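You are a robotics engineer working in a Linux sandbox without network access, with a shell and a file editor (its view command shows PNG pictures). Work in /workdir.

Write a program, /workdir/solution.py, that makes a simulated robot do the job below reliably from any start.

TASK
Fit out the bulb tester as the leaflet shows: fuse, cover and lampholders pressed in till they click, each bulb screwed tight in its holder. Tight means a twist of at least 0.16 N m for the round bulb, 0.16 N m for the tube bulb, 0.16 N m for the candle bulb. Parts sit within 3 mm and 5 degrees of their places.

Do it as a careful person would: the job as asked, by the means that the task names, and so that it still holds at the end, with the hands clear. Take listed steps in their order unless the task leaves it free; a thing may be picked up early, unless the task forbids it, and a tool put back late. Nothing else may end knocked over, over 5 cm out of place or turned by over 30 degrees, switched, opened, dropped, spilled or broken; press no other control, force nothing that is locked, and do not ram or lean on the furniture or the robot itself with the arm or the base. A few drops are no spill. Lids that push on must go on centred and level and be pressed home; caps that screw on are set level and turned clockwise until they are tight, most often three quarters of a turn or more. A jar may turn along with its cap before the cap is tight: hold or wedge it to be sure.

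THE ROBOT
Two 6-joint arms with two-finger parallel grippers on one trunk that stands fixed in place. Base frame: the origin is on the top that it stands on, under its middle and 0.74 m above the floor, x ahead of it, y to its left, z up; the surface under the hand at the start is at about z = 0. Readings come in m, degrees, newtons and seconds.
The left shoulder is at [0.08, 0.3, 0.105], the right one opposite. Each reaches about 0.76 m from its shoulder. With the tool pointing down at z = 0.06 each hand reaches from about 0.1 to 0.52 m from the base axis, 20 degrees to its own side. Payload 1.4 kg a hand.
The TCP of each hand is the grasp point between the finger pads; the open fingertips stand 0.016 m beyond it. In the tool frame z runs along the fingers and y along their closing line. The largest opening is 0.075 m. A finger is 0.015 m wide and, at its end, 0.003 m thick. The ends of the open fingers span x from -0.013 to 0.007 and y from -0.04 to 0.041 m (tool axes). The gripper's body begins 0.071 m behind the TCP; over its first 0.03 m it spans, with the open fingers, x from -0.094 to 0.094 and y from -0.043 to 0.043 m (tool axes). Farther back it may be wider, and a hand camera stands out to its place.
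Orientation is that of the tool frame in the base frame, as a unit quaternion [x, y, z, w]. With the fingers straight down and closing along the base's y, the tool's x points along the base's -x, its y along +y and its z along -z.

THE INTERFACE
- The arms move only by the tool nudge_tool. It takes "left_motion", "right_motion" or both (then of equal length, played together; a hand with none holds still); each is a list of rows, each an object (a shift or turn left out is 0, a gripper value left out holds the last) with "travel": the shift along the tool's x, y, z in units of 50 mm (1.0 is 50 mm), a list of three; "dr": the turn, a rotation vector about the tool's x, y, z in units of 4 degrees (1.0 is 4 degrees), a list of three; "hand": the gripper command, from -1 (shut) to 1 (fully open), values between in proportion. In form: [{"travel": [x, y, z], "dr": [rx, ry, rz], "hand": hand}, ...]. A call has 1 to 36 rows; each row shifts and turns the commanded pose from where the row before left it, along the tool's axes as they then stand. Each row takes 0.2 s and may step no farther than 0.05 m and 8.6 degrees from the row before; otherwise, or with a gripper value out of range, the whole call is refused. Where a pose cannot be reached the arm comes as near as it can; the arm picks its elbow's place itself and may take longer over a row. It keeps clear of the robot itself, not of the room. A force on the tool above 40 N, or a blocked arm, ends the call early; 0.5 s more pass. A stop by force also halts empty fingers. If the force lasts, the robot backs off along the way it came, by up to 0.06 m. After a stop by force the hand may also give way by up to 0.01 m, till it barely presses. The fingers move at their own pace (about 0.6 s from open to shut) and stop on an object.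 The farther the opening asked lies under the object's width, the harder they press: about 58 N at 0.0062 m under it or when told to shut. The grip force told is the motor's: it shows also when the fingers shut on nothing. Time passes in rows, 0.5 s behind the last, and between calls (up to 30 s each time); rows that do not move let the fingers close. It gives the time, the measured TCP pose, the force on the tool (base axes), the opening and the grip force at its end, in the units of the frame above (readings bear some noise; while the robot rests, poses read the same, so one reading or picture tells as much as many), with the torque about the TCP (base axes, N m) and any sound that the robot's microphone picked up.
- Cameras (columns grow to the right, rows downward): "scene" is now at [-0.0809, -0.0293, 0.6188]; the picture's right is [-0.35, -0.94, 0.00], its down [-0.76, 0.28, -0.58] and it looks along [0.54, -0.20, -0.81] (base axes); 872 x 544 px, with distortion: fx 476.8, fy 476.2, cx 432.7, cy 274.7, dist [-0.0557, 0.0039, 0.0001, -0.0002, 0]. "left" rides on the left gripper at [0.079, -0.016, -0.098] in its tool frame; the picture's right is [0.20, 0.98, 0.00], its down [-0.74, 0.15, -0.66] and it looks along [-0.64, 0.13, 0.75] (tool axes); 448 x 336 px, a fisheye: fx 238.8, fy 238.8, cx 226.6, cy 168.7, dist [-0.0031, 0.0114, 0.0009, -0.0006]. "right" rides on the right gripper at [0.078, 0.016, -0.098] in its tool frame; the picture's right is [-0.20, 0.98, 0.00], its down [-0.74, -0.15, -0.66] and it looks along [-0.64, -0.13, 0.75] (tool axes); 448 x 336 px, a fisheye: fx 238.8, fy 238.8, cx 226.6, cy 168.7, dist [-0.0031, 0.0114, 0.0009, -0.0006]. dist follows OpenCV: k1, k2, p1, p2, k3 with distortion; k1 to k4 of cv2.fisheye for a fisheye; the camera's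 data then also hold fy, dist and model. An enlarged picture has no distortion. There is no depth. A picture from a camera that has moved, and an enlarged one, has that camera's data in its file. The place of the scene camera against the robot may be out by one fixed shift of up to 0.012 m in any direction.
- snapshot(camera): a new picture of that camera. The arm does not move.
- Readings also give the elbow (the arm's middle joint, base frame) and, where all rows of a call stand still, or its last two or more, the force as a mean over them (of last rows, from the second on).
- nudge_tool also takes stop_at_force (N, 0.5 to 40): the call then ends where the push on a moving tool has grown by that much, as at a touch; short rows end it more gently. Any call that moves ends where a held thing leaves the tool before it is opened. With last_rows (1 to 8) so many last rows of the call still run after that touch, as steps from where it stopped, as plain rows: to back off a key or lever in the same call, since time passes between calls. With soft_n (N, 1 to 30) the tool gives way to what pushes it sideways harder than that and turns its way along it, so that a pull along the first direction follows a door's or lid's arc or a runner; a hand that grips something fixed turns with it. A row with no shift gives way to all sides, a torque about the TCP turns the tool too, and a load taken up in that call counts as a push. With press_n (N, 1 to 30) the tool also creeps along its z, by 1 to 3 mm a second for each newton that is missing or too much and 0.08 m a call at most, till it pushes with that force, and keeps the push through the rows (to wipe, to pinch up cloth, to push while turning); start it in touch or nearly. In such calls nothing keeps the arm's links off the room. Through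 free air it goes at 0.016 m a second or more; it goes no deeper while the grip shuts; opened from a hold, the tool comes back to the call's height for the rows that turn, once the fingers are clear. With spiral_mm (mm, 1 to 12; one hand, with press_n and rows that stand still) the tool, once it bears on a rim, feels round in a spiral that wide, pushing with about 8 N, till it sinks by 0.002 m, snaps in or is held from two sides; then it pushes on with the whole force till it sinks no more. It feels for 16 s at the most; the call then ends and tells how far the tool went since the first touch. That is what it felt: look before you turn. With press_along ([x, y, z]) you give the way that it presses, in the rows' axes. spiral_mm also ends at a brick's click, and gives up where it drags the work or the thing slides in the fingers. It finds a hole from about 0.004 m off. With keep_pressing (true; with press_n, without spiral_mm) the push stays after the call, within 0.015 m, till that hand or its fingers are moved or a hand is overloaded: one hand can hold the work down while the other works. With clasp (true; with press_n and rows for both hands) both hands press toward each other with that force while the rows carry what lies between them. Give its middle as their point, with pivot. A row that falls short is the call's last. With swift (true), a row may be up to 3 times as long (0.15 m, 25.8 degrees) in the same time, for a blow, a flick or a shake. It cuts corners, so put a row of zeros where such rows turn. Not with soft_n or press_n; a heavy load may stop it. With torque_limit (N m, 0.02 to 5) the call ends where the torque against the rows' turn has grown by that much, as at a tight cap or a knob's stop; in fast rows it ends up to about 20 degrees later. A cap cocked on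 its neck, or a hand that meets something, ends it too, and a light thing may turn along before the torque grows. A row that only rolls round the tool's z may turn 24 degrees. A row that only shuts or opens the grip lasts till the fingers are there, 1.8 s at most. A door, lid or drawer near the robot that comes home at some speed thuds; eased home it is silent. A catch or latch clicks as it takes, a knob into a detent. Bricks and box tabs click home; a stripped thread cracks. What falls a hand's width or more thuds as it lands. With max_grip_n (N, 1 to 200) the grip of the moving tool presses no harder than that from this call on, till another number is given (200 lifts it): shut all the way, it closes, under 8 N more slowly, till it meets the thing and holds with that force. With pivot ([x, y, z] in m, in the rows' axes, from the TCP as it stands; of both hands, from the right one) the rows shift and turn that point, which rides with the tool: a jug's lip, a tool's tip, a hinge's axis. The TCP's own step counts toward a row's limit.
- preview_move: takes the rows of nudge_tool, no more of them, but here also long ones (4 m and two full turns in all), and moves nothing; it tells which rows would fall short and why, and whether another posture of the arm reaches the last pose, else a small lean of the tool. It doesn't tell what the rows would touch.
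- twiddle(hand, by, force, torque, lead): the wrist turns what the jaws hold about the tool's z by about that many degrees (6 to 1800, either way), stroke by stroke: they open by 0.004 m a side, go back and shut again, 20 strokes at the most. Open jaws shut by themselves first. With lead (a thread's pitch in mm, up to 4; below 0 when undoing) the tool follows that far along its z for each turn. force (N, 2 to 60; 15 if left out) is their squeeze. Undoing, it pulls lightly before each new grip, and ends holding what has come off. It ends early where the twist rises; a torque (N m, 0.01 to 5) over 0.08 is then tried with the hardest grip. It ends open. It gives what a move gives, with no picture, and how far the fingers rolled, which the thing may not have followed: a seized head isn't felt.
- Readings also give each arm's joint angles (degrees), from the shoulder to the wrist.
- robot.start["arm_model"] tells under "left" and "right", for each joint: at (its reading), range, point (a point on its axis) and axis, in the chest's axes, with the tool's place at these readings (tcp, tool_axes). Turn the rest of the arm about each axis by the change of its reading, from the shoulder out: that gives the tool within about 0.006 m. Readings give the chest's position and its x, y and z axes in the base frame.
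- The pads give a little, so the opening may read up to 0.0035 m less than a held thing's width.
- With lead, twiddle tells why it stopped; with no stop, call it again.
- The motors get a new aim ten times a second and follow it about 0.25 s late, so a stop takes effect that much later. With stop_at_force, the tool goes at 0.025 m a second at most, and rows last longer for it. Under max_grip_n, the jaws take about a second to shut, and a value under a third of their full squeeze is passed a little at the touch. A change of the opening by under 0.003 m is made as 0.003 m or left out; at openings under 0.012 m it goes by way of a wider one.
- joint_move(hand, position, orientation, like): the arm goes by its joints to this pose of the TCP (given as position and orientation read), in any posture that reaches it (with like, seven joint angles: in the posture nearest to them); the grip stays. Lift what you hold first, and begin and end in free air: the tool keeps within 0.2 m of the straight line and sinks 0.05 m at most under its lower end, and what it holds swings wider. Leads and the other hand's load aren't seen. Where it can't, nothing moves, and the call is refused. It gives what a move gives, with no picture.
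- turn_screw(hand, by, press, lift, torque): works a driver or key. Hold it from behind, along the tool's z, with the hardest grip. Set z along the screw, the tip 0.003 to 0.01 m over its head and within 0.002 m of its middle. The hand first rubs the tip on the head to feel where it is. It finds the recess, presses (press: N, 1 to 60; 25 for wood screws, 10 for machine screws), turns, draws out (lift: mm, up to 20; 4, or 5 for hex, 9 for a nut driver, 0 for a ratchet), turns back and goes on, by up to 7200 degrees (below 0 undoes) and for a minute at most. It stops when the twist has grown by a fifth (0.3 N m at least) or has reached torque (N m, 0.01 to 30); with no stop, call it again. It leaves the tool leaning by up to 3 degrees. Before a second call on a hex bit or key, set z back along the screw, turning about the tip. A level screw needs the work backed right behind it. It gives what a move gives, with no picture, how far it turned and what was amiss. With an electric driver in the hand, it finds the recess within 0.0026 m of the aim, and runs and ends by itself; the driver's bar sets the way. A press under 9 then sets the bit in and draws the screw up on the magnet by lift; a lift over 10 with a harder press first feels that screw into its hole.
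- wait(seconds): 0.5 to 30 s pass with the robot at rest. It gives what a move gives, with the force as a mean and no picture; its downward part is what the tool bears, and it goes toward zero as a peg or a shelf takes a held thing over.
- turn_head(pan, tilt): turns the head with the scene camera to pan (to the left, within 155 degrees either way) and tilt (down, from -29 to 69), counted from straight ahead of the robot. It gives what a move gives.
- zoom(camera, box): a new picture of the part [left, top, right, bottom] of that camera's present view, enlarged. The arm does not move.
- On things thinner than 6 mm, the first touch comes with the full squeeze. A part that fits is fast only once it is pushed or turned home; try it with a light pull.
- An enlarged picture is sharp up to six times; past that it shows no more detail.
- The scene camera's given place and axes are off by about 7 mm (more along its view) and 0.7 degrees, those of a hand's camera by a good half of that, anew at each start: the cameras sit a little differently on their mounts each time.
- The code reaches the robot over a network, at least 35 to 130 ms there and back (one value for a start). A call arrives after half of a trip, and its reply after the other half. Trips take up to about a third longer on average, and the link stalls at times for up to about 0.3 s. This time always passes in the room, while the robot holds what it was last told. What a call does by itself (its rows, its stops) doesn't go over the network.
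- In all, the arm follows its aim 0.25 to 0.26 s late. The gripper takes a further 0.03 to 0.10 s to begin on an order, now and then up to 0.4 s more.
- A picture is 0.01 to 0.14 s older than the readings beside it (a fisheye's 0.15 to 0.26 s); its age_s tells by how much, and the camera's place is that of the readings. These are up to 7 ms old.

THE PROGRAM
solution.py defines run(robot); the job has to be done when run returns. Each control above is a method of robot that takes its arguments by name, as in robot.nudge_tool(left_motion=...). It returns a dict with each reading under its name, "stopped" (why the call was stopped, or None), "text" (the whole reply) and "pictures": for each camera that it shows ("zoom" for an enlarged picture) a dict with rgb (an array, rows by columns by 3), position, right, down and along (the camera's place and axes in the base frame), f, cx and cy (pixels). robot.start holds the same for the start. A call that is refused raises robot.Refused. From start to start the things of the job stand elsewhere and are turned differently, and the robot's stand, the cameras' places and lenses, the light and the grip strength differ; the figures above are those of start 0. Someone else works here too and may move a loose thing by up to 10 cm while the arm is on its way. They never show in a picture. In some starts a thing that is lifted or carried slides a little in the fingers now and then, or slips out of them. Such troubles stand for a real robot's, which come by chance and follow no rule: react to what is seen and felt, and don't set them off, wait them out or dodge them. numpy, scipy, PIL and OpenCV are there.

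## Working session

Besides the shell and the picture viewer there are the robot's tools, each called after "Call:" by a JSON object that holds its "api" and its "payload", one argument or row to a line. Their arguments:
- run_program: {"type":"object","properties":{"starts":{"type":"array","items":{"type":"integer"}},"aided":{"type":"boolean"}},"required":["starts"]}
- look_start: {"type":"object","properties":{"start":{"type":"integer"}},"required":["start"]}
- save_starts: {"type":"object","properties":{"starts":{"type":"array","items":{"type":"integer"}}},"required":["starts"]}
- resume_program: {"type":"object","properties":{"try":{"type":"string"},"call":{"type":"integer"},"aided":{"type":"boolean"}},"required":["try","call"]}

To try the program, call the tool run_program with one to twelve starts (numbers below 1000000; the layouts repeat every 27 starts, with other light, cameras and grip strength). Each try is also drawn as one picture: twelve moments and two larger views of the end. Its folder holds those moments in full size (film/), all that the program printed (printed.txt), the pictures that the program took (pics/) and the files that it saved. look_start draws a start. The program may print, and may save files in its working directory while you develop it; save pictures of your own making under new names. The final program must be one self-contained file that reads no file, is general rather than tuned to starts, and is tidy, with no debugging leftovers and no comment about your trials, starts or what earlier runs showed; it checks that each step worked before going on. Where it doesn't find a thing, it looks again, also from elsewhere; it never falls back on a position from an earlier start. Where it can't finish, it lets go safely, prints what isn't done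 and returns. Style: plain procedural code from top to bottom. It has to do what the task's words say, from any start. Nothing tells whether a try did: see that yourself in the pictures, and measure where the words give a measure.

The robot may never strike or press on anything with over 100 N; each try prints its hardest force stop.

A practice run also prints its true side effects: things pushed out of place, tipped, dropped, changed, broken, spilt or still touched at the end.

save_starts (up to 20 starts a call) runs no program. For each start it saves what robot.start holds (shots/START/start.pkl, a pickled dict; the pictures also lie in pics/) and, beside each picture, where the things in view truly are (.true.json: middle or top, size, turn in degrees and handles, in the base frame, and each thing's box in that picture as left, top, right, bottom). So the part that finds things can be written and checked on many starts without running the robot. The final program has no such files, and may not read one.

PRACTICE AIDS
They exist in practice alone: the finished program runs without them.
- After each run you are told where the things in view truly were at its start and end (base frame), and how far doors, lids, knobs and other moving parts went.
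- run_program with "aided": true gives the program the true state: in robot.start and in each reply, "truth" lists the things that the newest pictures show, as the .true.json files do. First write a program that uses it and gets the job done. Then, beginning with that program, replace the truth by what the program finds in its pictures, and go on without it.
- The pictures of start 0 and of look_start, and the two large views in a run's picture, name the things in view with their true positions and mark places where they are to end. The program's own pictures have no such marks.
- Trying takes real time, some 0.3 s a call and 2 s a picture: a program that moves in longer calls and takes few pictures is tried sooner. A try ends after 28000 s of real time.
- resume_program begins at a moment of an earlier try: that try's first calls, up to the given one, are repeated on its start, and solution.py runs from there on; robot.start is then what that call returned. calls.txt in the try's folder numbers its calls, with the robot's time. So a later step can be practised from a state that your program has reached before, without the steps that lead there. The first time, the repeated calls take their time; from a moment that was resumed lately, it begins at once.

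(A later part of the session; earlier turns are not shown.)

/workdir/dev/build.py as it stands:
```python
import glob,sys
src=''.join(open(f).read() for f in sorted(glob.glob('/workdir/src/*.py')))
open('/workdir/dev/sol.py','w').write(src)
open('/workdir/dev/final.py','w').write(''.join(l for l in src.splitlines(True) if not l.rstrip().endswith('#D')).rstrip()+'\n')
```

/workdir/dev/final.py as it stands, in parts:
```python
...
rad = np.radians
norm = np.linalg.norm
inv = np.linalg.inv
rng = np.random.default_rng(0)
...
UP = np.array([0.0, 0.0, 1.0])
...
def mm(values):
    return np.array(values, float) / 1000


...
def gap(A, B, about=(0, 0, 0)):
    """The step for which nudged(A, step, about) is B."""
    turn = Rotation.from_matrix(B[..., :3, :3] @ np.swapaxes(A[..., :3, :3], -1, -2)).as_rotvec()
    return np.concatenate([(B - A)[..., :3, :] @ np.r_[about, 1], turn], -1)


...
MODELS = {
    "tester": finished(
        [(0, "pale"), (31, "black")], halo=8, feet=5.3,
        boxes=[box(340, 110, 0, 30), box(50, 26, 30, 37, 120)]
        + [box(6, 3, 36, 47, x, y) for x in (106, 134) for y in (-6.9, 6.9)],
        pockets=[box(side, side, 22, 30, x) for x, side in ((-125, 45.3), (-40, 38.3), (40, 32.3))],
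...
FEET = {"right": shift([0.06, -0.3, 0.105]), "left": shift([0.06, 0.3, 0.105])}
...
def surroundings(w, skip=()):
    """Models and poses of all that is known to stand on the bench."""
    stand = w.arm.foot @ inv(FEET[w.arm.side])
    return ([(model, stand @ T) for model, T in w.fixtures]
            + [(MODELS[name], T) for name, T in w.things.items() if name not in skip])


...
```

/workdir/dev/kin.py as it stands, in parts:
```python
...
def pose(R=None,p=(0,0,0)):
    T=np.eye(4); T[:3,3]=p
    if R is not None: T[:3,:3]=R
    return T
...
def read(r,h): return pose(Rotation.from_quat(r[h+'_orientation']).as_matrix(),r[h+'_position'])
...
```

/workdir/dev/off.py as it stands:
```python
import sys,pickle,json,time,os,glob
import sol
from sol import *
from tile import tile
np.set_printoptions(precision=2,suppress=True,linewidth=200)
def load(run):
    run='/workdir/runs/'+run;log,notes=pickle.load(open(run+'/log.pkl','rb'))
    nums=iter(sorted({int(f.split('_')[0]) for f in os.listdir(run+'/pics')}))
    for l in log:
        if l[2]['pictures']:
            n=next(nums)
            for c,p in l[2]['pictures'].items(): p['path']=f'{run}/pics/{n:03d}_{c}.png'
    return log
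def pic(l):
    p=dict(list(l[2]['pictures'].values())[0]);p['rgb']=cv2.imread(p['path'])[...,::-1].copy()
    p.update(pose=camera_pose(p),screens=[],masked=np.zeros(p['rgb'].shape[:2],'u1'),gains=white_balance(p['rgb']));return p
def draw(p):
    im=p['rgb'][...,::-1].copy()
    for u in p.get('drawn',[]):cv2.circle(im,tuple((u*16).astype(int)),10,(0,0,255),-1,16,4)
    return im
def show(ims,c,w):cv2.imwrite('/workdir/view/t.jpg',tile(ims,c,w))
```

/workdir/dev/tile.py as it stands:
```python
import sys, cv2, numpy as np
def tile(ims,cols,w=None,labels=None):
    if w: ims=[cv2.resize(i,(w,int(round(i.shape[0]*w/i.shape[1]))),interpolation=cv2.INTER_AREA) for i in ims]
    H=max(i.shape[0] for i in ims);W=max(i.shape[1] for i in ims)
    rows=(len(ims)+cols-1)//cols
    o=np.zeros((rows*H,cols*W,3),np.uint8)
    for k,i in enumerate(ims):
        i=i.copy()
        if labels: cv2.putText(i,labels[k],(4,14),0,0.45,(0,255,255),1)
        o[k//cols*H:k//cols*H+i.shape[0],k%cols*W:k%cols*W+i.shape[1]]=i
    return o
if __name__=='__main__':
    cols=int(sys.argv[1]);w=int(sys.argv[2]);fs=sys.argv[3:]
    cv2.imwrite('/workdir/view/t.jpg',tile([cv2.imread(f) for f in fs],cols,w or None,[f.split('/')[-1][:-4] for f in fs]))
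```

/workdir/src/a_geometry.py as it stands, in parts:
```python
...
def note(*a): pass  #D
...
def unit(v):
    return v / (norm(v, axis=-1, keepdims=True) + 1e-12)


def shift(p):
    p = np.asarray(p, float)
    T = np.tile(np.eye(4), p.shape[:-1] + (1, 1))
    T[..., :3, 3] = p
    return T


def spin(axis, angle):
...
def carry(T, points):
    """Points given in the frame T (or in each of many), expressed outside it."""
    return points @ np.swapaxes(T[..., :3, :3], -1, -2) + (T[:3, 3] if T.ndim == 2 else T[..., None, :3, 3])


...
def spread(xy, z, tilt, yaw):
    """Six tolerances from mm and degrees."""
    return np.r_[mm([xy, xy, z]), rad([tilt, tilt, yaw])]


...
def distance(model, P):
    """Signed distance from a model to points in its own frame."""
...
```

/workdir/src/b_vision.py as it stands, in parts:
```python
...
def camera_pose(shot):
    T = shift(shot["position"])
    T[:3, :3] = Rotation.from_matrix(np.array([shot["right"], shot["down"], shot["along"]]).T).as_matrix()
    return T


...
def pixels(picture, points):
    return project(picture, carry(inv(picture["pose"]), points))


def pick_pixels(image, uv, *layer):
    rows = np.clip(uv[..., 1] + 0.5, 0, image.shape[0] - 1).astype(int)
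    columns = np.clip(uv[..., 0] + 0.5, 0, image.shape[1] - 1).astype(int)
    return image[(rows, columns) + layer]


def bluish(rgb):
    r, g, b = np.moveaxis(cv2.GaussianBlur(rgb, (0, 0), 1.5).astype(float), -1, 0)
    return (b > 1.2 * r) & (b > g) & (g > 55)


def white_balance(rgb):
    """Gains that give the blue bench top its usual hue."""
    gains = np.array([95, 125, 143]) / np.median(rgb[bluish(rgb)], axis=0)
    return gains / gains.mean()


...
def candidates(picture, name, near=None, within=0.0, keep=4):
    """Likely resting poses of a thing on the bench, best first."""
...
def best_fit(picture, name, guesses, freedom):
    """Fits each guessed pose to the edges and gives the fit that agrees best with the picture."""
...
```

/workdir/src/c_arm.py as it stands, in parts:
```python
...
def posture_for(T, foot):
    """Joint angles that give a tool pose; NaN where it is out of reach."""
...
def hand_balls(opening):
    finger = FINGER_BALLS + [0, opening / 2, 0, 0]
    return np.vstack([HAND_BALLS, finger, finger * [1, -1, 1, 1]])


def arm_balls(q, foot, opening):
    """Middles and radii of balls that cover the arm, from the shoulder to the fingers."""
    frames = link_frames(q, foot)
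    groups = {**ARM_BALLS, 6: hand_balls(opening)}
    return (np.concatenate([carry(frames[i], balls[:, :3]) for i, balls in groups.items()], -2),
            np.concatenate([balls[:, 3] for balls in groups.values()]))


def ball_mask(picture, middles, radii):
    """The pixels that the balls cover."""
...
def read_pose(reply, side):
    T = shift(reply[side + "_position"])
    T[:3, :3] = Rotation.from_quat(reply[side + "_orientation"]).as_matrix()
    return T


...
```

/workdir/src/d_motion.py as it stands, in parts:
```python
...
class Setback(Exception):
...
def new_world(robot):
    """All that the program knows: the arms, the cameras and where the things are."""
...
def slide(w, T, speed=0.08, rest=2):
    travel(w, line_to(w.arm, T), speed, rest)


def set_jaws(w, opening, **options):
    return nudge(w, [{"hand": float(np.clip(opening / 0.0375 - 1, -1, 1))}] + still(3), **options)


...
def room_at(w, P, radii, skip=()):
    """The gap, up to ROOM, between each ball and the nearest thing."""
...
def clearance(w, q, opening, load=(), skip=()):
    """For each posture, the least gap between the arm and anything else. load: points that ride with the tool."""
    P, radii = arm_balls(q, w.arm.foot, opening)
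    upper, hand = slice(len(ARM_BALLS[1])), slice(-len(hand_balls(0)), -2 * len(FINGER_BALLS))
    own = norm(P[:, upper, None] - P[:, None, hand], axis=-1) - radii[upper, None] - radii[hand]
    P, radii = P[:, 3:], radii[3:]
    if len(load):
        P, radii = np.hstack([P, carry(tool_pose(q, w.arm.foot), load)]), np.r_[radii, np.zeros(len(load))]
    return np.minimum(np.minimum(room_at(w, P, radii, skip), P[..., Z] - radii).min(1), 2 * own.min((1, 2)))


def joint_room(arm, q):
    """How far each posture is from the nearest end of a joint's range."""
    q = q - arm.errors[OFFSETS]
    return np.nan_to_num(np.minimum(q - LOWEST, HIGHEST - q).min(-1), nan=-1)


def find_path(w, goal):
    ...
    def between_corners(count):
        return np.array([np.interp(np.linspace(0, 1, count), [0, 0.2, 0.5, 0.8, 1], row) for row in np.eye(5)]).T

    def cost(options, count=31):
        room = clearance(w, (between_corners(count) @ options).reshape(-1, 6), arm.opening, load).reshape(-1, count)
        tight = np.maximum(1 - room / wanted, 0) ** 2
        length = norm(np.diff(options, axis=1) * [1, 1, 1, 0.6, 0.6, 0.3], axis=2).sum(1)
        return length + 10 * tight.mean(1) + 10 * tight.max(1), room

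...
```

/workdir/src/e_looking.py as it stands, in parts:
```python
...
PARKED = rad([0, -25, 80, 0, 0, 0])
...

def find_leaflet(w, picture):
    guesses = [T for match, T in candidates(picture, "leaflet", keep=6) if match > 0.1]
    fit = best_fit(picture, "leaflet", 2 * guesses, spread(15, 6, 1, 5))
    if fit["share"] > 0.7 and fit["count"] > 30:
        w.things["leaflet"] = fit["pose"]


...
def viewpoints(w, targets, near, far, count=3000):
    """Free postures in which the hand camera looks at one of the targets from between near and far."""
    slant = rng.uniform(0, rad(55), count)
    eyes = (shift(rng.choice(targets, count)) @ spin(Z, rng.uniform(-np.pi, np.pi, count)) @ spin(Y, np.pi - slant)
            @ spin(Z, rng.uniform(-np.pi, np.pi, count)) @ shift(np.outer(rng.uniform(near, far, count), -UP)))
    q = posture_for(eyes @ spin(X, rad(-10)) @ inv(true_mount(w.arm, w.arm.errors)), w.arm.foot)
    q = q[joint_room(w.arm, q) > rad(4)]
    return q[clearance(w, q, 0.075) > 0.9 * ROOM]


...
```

```bash
cd /workdir; python3 - <<'E'
s=open('src/d_motion.py').read()
s=s.replace('''"""For each posture, the least gap between the arm and anything else. load: points that ride with the tool."""''','''"""For each posture, the least gap around the arm, and that around the fingers and the points they carry."""''')
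s=s.replace('''    return np.minimum(np.minimum(room_at(w, P, radii, skip), P[..., Z] - radii).min(1), 2 * own.min((1, 2)))
''','''    room = np.minimum(room_at(w, P, radii, skip), P[..., Z] - radii)
    return np.c_[np.minimum(room[:, radii >= 0.01].min(1), 2 * own.min((1, 2))), room[:, radii < 0.01].min(1)]
''')
s=s.replace('''        room = clearance(w, (between_corners(count) @ options).reshape(-1, 6), arm.opening, load).reshape(-1, count)
''','''        postures = (between_corners(count) @ options).reshape(-1, 6)
        room = clearance(w, postures, arm.opening, load).min(1).reshape(-1, count)
''')
s=s.replace('''def set_jaws''','''def settle(w, T, within=0.0005):
    """Brings the soft arm to a pose by correcting what is left of the way a few times."""
    for _ in range(4):
        miss = gap(w.arm.tool, T)
        if norm(miss[:3]) < within and norm(miss[3:]) < 12 * within:
            break
        slide(w, T, rest=4)


def set_jaws''')
open('src/d_motion.py','w').write(s)
s=open('src/e_looking.py').read()
s=s.replace('clearance(w, q, 0.075) > 0.9','clearance(w, q, 0.075).min(1) > 0.9')
s=s.replace('''                find_leaflet(w, picture)
            for name''','''                find_leaflet(w, picture)
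                places = rng.uniform([0, -0.8, 0], [0.7, 0.3, 0], (3000, 3))
                blue = cv2.erode(bluish(picture["rgb"]).astype(np.uint8), np.ones((15, 15)), borderValue=0)
                w.bench = places[pick_pixels(blue, pixels(picture, places)) > 0]
            for name''')
open('src/e_looking.py','w').write(s)
E
cat > src/f_grips.py <<'E'
# ---------------------------------------------------------------- the parts, their places and their grips

def grip_at(point, tilt, depth, turn=0):
    """The tool's pose in a part's frame: the point lies depth mm beyond the TCP, in the middle of the pads."""
    return shift(mm(point)) @ spin(Z, rad(turn)) @ spin(Y, rad(180 + tilt)) @ shift(-mm([depth / 4 - 6, 0, depth]))


def part(name, place, twins, grips, **facts):
    """twins: the turns that leave the part as it is; grips: (tool pose, width, cost of using it at the place)."""
    pad = mm([[x, side, z] for z in range(-28, 17, 4) for x in np.linspace(0.82 * z - 20, 6, 8) for side in (1, -1)])
    grips = [(G, width / 1000, cost) for G, width, cost in grips
             if distance(MODELS[name], carry(G, pad * [1.15, width / 2, 1.1])).min() > -0.0003]
    poses, widths, costs = map(np.array, zip(*grips))
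    return SimpleNamespace(name=name, place=place, twins=twins, grips=poses, widths=widths, costs=costs, **facts)


def turns(count):
    return spin(Z, np.linspace(0, 2 * np.pi, count, endpoint=False))


def both_ways(*tilts):
    return sorted({sign * tilt for tilt in tilts for sign in (1, -1)})


def fuse_part():
    grips = [(grip_at([0, 0, 0], 90 + tilt, 12 + abs(tilt) / 25), 10.1, abs(tilt) / 20 if abs(tilt) < 15 else NEVER)
             for tilt in both_ways(0, 10, 20, 30, 40)]
    return part("cartridge fuse", shift(mm([120, 0, 45.7])) @ spin(Y, rad(90)),
                np.concatenate([turns(24), spin(X, np.pi) @ turns(24)]), grips, entry=0.007, squeeze=40)


def cover_part():
    grips = [(grip_at([x, 0, 18], tilt, 6, turn), width, abs(tilt) / 30 + abs(x) / 5 + turn / 200)
             for tilt in both_ways(0, 15, 30, 40, 50, 90)
             for x, turn, width in ((0, 0, 34), (18, 0, 34), (-18, 0, 34), (0, 90, 58))]
    return part("fuse cover", shift(mm([120, 0, 30])), turns(2), grips, entry=0.021, squeeze=40)


def holder_part(name, x):
    width = 2000 * MODELS[name]["profile"][0, 1]
    grips = [(grip_at([0, 0, height], tilt, depth, turn), width, abs(tilt) / 40 + depth / 30)
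             for tilt in both_ways(0, 15, 30, 42, 50, 57, 65, 75, 90, 115, 135, 160)
             for turn in range(0, 90, 15) for height, depth in ((31, 4), (35, 9))]
    return part(name, shift(mm([x, 0, 22])), turns(4), grips, entry=0.008, squeeze=40)


def bulb_part(name, holder, height):
    width = 2000 * MODELS[name]["profile"][:, 1].max()
    grips = [(grip_at([0, 0, height], tilt, 5), width, abs(tilt) / 100)
             for tilt in both_ways(0, 20, 35, 50, 60, 70, 80, 90, 105, 120, 135, 160)]
    return part(name, holder.place @ shift(mm([0, 0, 28])), turns(24), grips, entry=0.016, squeeze=25,
                holder=holder.name)


NEVER = 99.0
HOLDERS = [holder_part("white lampholder", -125), holder_part("black lampholder", -40),
           holder_part("brown lampholder", 40)]
BULBS = [bulb_part("round bulb", HOLDERS[0], 56), bulb_part("tube bulb", HOLDERS[1], 62),
         bulb_part("candle bulb", HOLDERS[2], 58)]
PARTS = [fuse_part(), cover_part()] + HOLDERS + BULBS
BACK = shift([0, 0, -0.04])


def opened(width):
    return np.minimum(width + 0.014, 0.075)


def grip_options(w, part, poses, grips, widths):
    """For each pose of the part and each grip: the cost of taking or leaving it so, and the tool's pose."""
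    arm = w.arm
    tools = poses[:, None, None] @ part.twins @ grips[:, None]
    stations = np.stack([tools, tools @ shift(BACK[:3, 3] / 2), tools @ BACK, shift(0.025 * UP) @ tools], -3)
    q = posture_for(stations, arm.foot)
    joints = joint_room(arm, q).min(-1)
    costs = np.full(joints.shape, NEVER)
    for width in set(widths):
        balls = hand_balls(opened(width))
        ok = (joints > 0) & (widths == width)[:, None] & (np.abs(tools[..., Z, Y]) < 0.72)
        ok[ok] = (carry(tools[ok], balls[:, :3])[..., Z] - balls[:, 3]).min(1) > 0
        if ok.any():
            room = clearance(w, q[ok].reshape(-1, 6), opened(width), skip=[part.name])
            body, fingers = room.reshape(-1, 4, 2).min(1).T
            cost = (2 * np.exp(-body / 0.008) + 2 * np.exp(-fingers / 0.002) + np.exp(-joints[ok] / rad(5))
                    + 2 * np.abs(tools[ok][:, Z, Y]) + 0.1 * norm(q[ok][:, 0, 4:], axis=1))
            costs[ok] = np.where((body > 0.001) & (fingers > 0), cost, NEVER)
    best = costs.argmin(2)
    return costs.min(2), tools[(*np.indices(best.shape), best)]


def goal_pose(w, part):
    return w.things["tester"] @ part.place


def free_rests(w, part, count):
    """Poses in which the part could be set down on a clear patch of the bench."""
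    model = MODELS[part.name]
    places = w.bench[norm(w.bench - FEET["right"][:3, 3], axis=1) < 0.55]
    places = places[room_at(w, places + 0.02 * UP, model["reach"], [part.name]) > 0.02]
    return shift(rng.choice(places, count)) @ spin(Z, rng.uniform(0, 2 * np.pi, count)) @ model["rests"][0]


def plan_move(w, part):
    """Chooses a grip and where to take the part with it: to its place, or else to where it can be gripped anew."""
    poses = np.array([w.things[part.name], goal_pose(w, part)])
    costs, tools = grip_options(w, part, poses, part.grips, part.widths)
    costs[1] += part.costs
    for good_enough in (4, 7, 9, 12, NEVER):
        onward = np.r_[NEVER, 0, np.full(len(poses) - 2, NEVER)]
        for _ in range(2):
            onward[2:] = 1.5 + (costs[2:] + (costs + onward[:, None]).min(0)).min(1)
        total = costs[0] + costs + onward[:, None]
        stop, grip = np.unravel_index(total.argmin(), total.shape)
        if total.min() < good_enough:
            note("plan", part.name, "stop", stop, "cost", total.min(), costs[0, grip], costs[stop, grip], "tilts", np.degrees(np.arccos(-tools[[0, stop], grip, 2, 2])), np.sign(tools[[0, stop], grip, 2, 0]))  #D
            return SimpleNamespace(cost=total.min(), grip=part.grips[grip], width=part.widths[grip], direct=stop == 1,
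                                   take=tools[0, grip], leave=tools[stop, grip])
        if costs[0].min() >= NEVER:
            break
        more = free_rests(w, part, 25)
        more_costs, more_tools = grip_options(w, part, more, part.grips, part.widths)
        poses, costs, tools = map(np.concatenate, ((poses, more), (costs, more_costs), (tools, more_tools)))
    return None


E
cd dev; python3 build.py; export OMP_NUM_THREADS=1; cat > t6.py <<'E'
# build offline worlds for all layouts from start pictures + truth
from off import *
Wd={}
for s in [s for s in range(27) if s!=16]:
    st=pickle.load(open(f'../shots/{s}/start.pkl','rb'));tr={}
    for f in glob.glob(f'../shots/{s}/pics/*.true.json'):tr.update({t['name']:t for t in json.load(open(f))['things']})
    if os.path.exists(f'../runs/009_start{s}'):
        for l in load(f'009_start{s}'):
            for t in l[2].get('truth') or []:tr.setdefault(t['name'],t)
    p=st['pictures']['scene'];p.update(pose=camera_pose(p),gains=white_balance(p['rgb']),screens=[])
    B=[arm_balls(posture_for(read_pose(st,h),FEET[h]),FEET[h],.075) for h in FEET]
    p['masked']=ball_mask(p,np.vstack([b[0] for b in B]),np.concatenate([b[1] for b in B]))
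    T=best_fit(p,'tester',[T for _,T in candidates(p,'tester',keep=5)],spread(10,15,.7,3))['pose']
    T0=shift(T[:3,3]*[1,1,0]+[0,0,.0053])@spin(Z,np.arctan2(T[1,0],T[0,0]));p['pose']=T0@inv(T)@p['pose'];th={};E=[]
    for n,t in tr.items():
        m=MODELS[n];c=np.array(t['centre']);tilt=90 if 'cartr' in n else t['tilt']
        R=spin(Z,rad(t['yaw']))@spin(Y,rad(tilt))
        if n!='leaflet':
            C=[x for x in candidates(p,n,c,.025,keep=2) if abs(np.degrees(np.arccos(x[1][2,2].clip(-1,1)))-tilt)<8]
            if C and C[0][0]>.5:E.append(c-carry(C[0][1],m['middle']))
            if C and t['tilt']>45:R=C[0][1].copy();R[:3,3]=0
        th[n]=shift(c)@R@shift(-m['middle'])
        if 'cartr' in n:th[n][2,3]=.00505
    e=np.median(E,0)*[1,1,0];th['tester']=shift(e)@T0;Wd[s]=th;print(s,len(th),len(E),(th['tester'][:2,3]*1000).round(),end='; ')
pickle.dump(Wd,open('worlds.pkl','wb'))
E
python3 t6.py; cat > t7.py <<'E'
from off import *
Wd=pickle.load(open('worlds.pkl','rb'))
def world(s):
    w=new_world(SimpleNamespace(start=pickle.load(open(f'../shots/{s}/start.pkl','rb'))));w.things=dict(Wd[s]);w.idle.q=PARKED
    P=rng.uniform([0,-.8,0],[.7,.3,0],(3000,3));w.bench=P[carry(inv(w.things['tester']),P)[:,1]>-.25];return w
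if __name__=='__main__':
  for s in map(int,sys.argv[1:]):
    w=world(s);o=f'{s:2d}';t0=time.time()
    for p in PARTS:
        if p.name not in w.things:o+=' | ?';continue
        m=plan_move(w,p)
        if m is None:
            c=grip_options(w,p,np.array([w.things[p.name],goal_pose(w,p)]),p.grips,p.widths)[0];o+=' | NONE %.0f %.0f r%.2f'%(c[0].min(),(c[1]+p.costs).min(),norm(carry(w.things[p.name],MODELS[p.name]['middle'])[:2]-[.06,-.3]))
        else:o+=' | %s%.1f %d,%d'%('' if m.direct else 'VIA',m.cost,*[np.degrees(np.arccos(-T[2,2].clip(-1,1)))*np.sign(T[2,0]+1e-6) for T in(m.take,m.leave)])
        w.things[p.name]=goal_pose(w,p)
    print(o,'%.0fs'%(time.time()-t0),flush=True)
E
python3 t7.py 0 1 2 3 4 5 6 7 8 9 10 11 12 & python3 t7.py 13 14 15 17 18 19 20 21 22 23 24 25 26 > /tmp/o; wait; cat /tmp/o
```

```text
0 12 9 [ 340. -202.]; 1 12 10 [ 378. -182.]; 2 12 9 [ 310. -113.]; 3 12 9 [ 380. -112.]; 4 12 8 [ 381. -114.]; 5 12 8 [ 341. -199.]; 6 12 7 [ 381. -184.]; 7 12 10 [ 414. -148.]; 8 12 7 [ 381. -114.]; 9 12 7 [ 339. -301.]; 10 12 8 [ 380. -185.]; 11 12 9 [ 380. -113.]; 12 12 8 [ 351. -108.]; 13 12 6 [ 380. -183.]; 14 12 6 [ 379. -181.]; 15 12 8 [ 416. -149.]; 17 12 9 [346. -78.]; 18 12 8 [ 380. -111.]; 19 12 7 [ 382. -186.]; 20 12 9 [346. -78.]; 21 12 7 [ 381. -183.]; 22 12 5 [ 382. -186.]; 23 12 7 [ 380. -182.]; 24 12 8 [ 382. -182.]; 25 12 10 [ 378. -182.]; 26 12 6 [ 415. -148.];  0 | 1.6 0,0 | 0.4 0,0 | 0.3 0,0 | 1.1 -29,-29 | NONE 2 0 r0.40 | NONE 99 0 r0.13 | 3.0 -19,70 | VIA4.8 10,-7 8s
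 1 | 1.9 0,0 | 0.6 0,0 | 0.3 0,0 | 0.5 0,0 | VIA5.4 -43,49 | 1.3 -1,-80 | 0.3 -20,-20 | 1.0 22,-60 2s
 2 | 1.7 0,0 | 0.4 0,0 | 0.5 0,0 | 0.5 0,0 | VIA3.7 -43,49 | 0.8 29,-50 | 2.0 9,-80 | 3.3 14,-80 2s
 3 | 2.5 0,0 | 0.7 0,0 | 0.4 0,0 | 0.6 -15,-15 | NONE 0 0 r0.23 | 0.8 -29,49 | NONE 99 0 r0.62 | 1.1 -32,49 9s
 4 | NONE 99 1 r0.58 | 2.1 -29,-29 | 0.3 0,0 | 0.4 0,0 | 4.9 32,-65 | 0.8 -29,49 | NONE 99 0 r0.57 | 0.9 22,-60 2s
 5 | 1.6 0,0 | 2.4 -40,-40 | 0.3 0,0 | 0.7 -15,-15 | NONE 99 0 r0.63 | 0.9 -29,49 | NONE 99 0 r0.34 | 1.2 -32,49 1s
 6 | 2.1 0,0 | 0.6 0,0 | 0.2 0,0 | 0.2 0,0 | NONE 0 0 r0.35 | 1.3 -1,-80 | NONE 99 0 r0.67 | VIA2.7 7,7 10s
 7 | NONE 99 1 r0.58 | 0.8 -15,-15 | 0.3 0,0 | 0.4 0,0 | NONE 0 0 r0.32 | NONE 99 0 r0.68 | NONE 99 0 r0.51 | NONE 99 0 r0.71 9s
 8 | 2.1 0,0 | 0.7 0,0 | 0.3 0,0 | 0.3 0,0 | NONE 0 0 r0.47 | 2.3 1,80 | VIA5.0 -14,-15 | 3.3 -22,59 10s
 9 | NONE 99 0 r0.36 | 1.4 0,0 | 0.3 0,0 | 0.2 0,0 | NONE 2 0 r0.56 | 0.8 -29,49 | VIA4.5 15,15 | 0.9 22,-60 7s
10 | NONE 99 1 r0.33 | 0.6 0,0 | 0.2 0,0 | 0.6 -15,-15 | 4.9 32,-65 | 0.9 -18,59 | NONE 99 0 r0.48 | 1.1 12,-70 2s
11 | NONE 99 1 r0.30 | 0.8 0,0 | 0.4 0,0 | 0.3 0,0 | VIA3.8 -43,49 | 0.9 8,-70 | VIA3.6 15,15 | 1.9 -32,49 2s
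12 | NONE 99 1 r0.64 | 1.6 14,14 | 0.3 0,0 | 0.3 0,0 | NONE 0 0 r0.16 | 2.5 -8,70 | 1.7 9,-80 | 1.9 -22,59 10s
13 | 2.1 0,0 | 0.6 0,0 | 0.2 0,0 | 0.3 0,0 | NONE 0 0 r0.26 | 0.9 29,-50 | NONE 99 0 r0.59 | 0.9 21,-60 8s
14 | NONE 99 1 r0.49 | 0.6 0,0 | 0.3 0,0 | 0.3 0,0 | 2.9 36,-57 | 0.9 -29,49 | 1.4 19,-70 | VIA3.0 -22,-22 1s
15 | NONE 99 1 r0.64 | 0.9 -15,-15 | 0.3 0,0 | 0.4 0,0 | NONE 2 0 r0.52 | NONE 99 0 r0.71 | 2.8 9,-80 | 0.9 22,-60 7s
17 | 2.6 -10,-10 | 0.5 0,0 | 0.3 0,0 | 0.4 0,0 | NONE 99 0 r0.48 | 0.9 -29,49 | NONE 99 0 r0.28 | VIA3.9 22,22 1s
18 | 2.7 -10,-10 | 1.0 -15,-15 | 0.4 0,0 | 0.3 0,0 | NONE 0 0 r0.26 | 0.8 28,-50 | 1.9 9,-80 | NONE 99 0 r0.68 8s
19 | NONE 99 1 r0.64 | 2.0 -29,-29 | 0.3 0,0 | 1.4 -42,-42 | 3.5 36,-57 | 0.3 -20,-20 | NONE 99 0 r0.50 | NONE 99 0 r0.37 1s
20 | 2.7 -10,-10 | 0.6 0,0 | 0.4 0,0 | 0.4 0,0 | NONE 0 0 r0.44 | VIA3.9 -41,-41 | 1.6 19,-70 | 0.9 22,-60 8s
21 | NONE 99 1 r0.63 | 0.6 0,0 | 0.5 0,0 | 0.3 0,0 | NONE 0 0 r0.16 | 3.2 -23,59 | 1.8 29,-60 | 2.1 -12,70 8s
22 | NONE 99 1 r0.53 | 1.1 0,0 | 0.4 0,0 | 0.3 0,0 | NONE 1 0 r0.35 | 1.0 8,-70 | 1.8 9,-80 | 1.8 -47,35 8s
23 | 2.3 0,0 | 1.1 -15,-15 | 0.3 0,0 | 0.3 0,0 | NONE 0 0 r0.43 | VIA3.0 -41,-41 | 0.3 -20,-20 | 1.0 12,-70 9s
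24 | NONE 99 1 r0.32 | VIA3.0 14,14 | 0.3 0,0 | 0.3 0,0 | VIA3.7 -43,49 | VIA2.5 -11,-10 | NONE 99 0 r0.61 | 1.1 12,-70 3s
25 | NONE 99 1 r0.57 | 0.6 0,0 | 0.3 0,0 | 0.7 -15,-15 | NONE 0 0 r0.41 | 2.5 -14,-80 | 1.6 29,-60 | 3.2 -7,-90 9s
26 | NONE 99 1 r0.55 | 0.9 -15,-15 | 0.3 0,0 | 0.4 0,0 | 3.3 36,-57 | NONE 99 0 r0.62 | VIA6.5 -30,-30 | NONE 99 0 r0.67 1s
```

```bash
cd /workdir/dev; export OMP_NUM_THREADS=1; cat > t8.py <<'E'
from t7 import *
def top(w,name,S=1250,N=200):
    im=np.full((N,N,3),255,'u1');c=carry(w.things[name],MODELS[name]['middle']);px=lambda P:(N/2-(P-c)[...,1::-1]*S).astype(np.int32)
    for m,T in surroundings(w):
        P=m['skin']
        if 'boxes' in m:P=np.vstack([P]+[b[0]+b[1]*(np.indices((2,2,2)).reshape(3,-1).T*2-1) for b in m['boxes']])
        if 'corners' in m:P=m['corners']
        cv2.polylines(im,[cv2.convexHull(px(carry(T,P)))],1,(0,0,255) if m is MODELS[name] else (0,0,0))
    cv2.circle(im,tuple(px(w.things[name][:3,3]).tolist()),2,(255,0,0),-1)
    d=unit(FEET['right'][:3,3]-c);cv2.arrowedLine(im,px(c+d*.05).tolist(),px(c+d*.075).tolist(),(0,160,0),2,tipLength=.3);return im
if __name__=='__main__':
  ims=[];L=[]
  for s in Wd:
    w=world(s)
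    for p in PARTS:
        c=grip_options(w,p,w.things[p.name][None],p.grips,p.widths)[0]
        if c.min()>4:ims.append(255-(255-top(w,p.name))//1);cv2.putText(ims[-1],'%d %s %.2f %.0f'%(s,p.name[:5],norm(carry(w.things[p.name],MODELS[p.name]['middle'])[:2]-[.06,-.3]),c.min()),(2,12),0,.45,(200,0,0));cv2.rectangle(ims[-1],(0,0),(199,199),(200,)*3)
        w.things[p.name]=goal_pose(w,p)
  show(ims,8,None)
E
python3 t8.py
```

```text
(no output)
```

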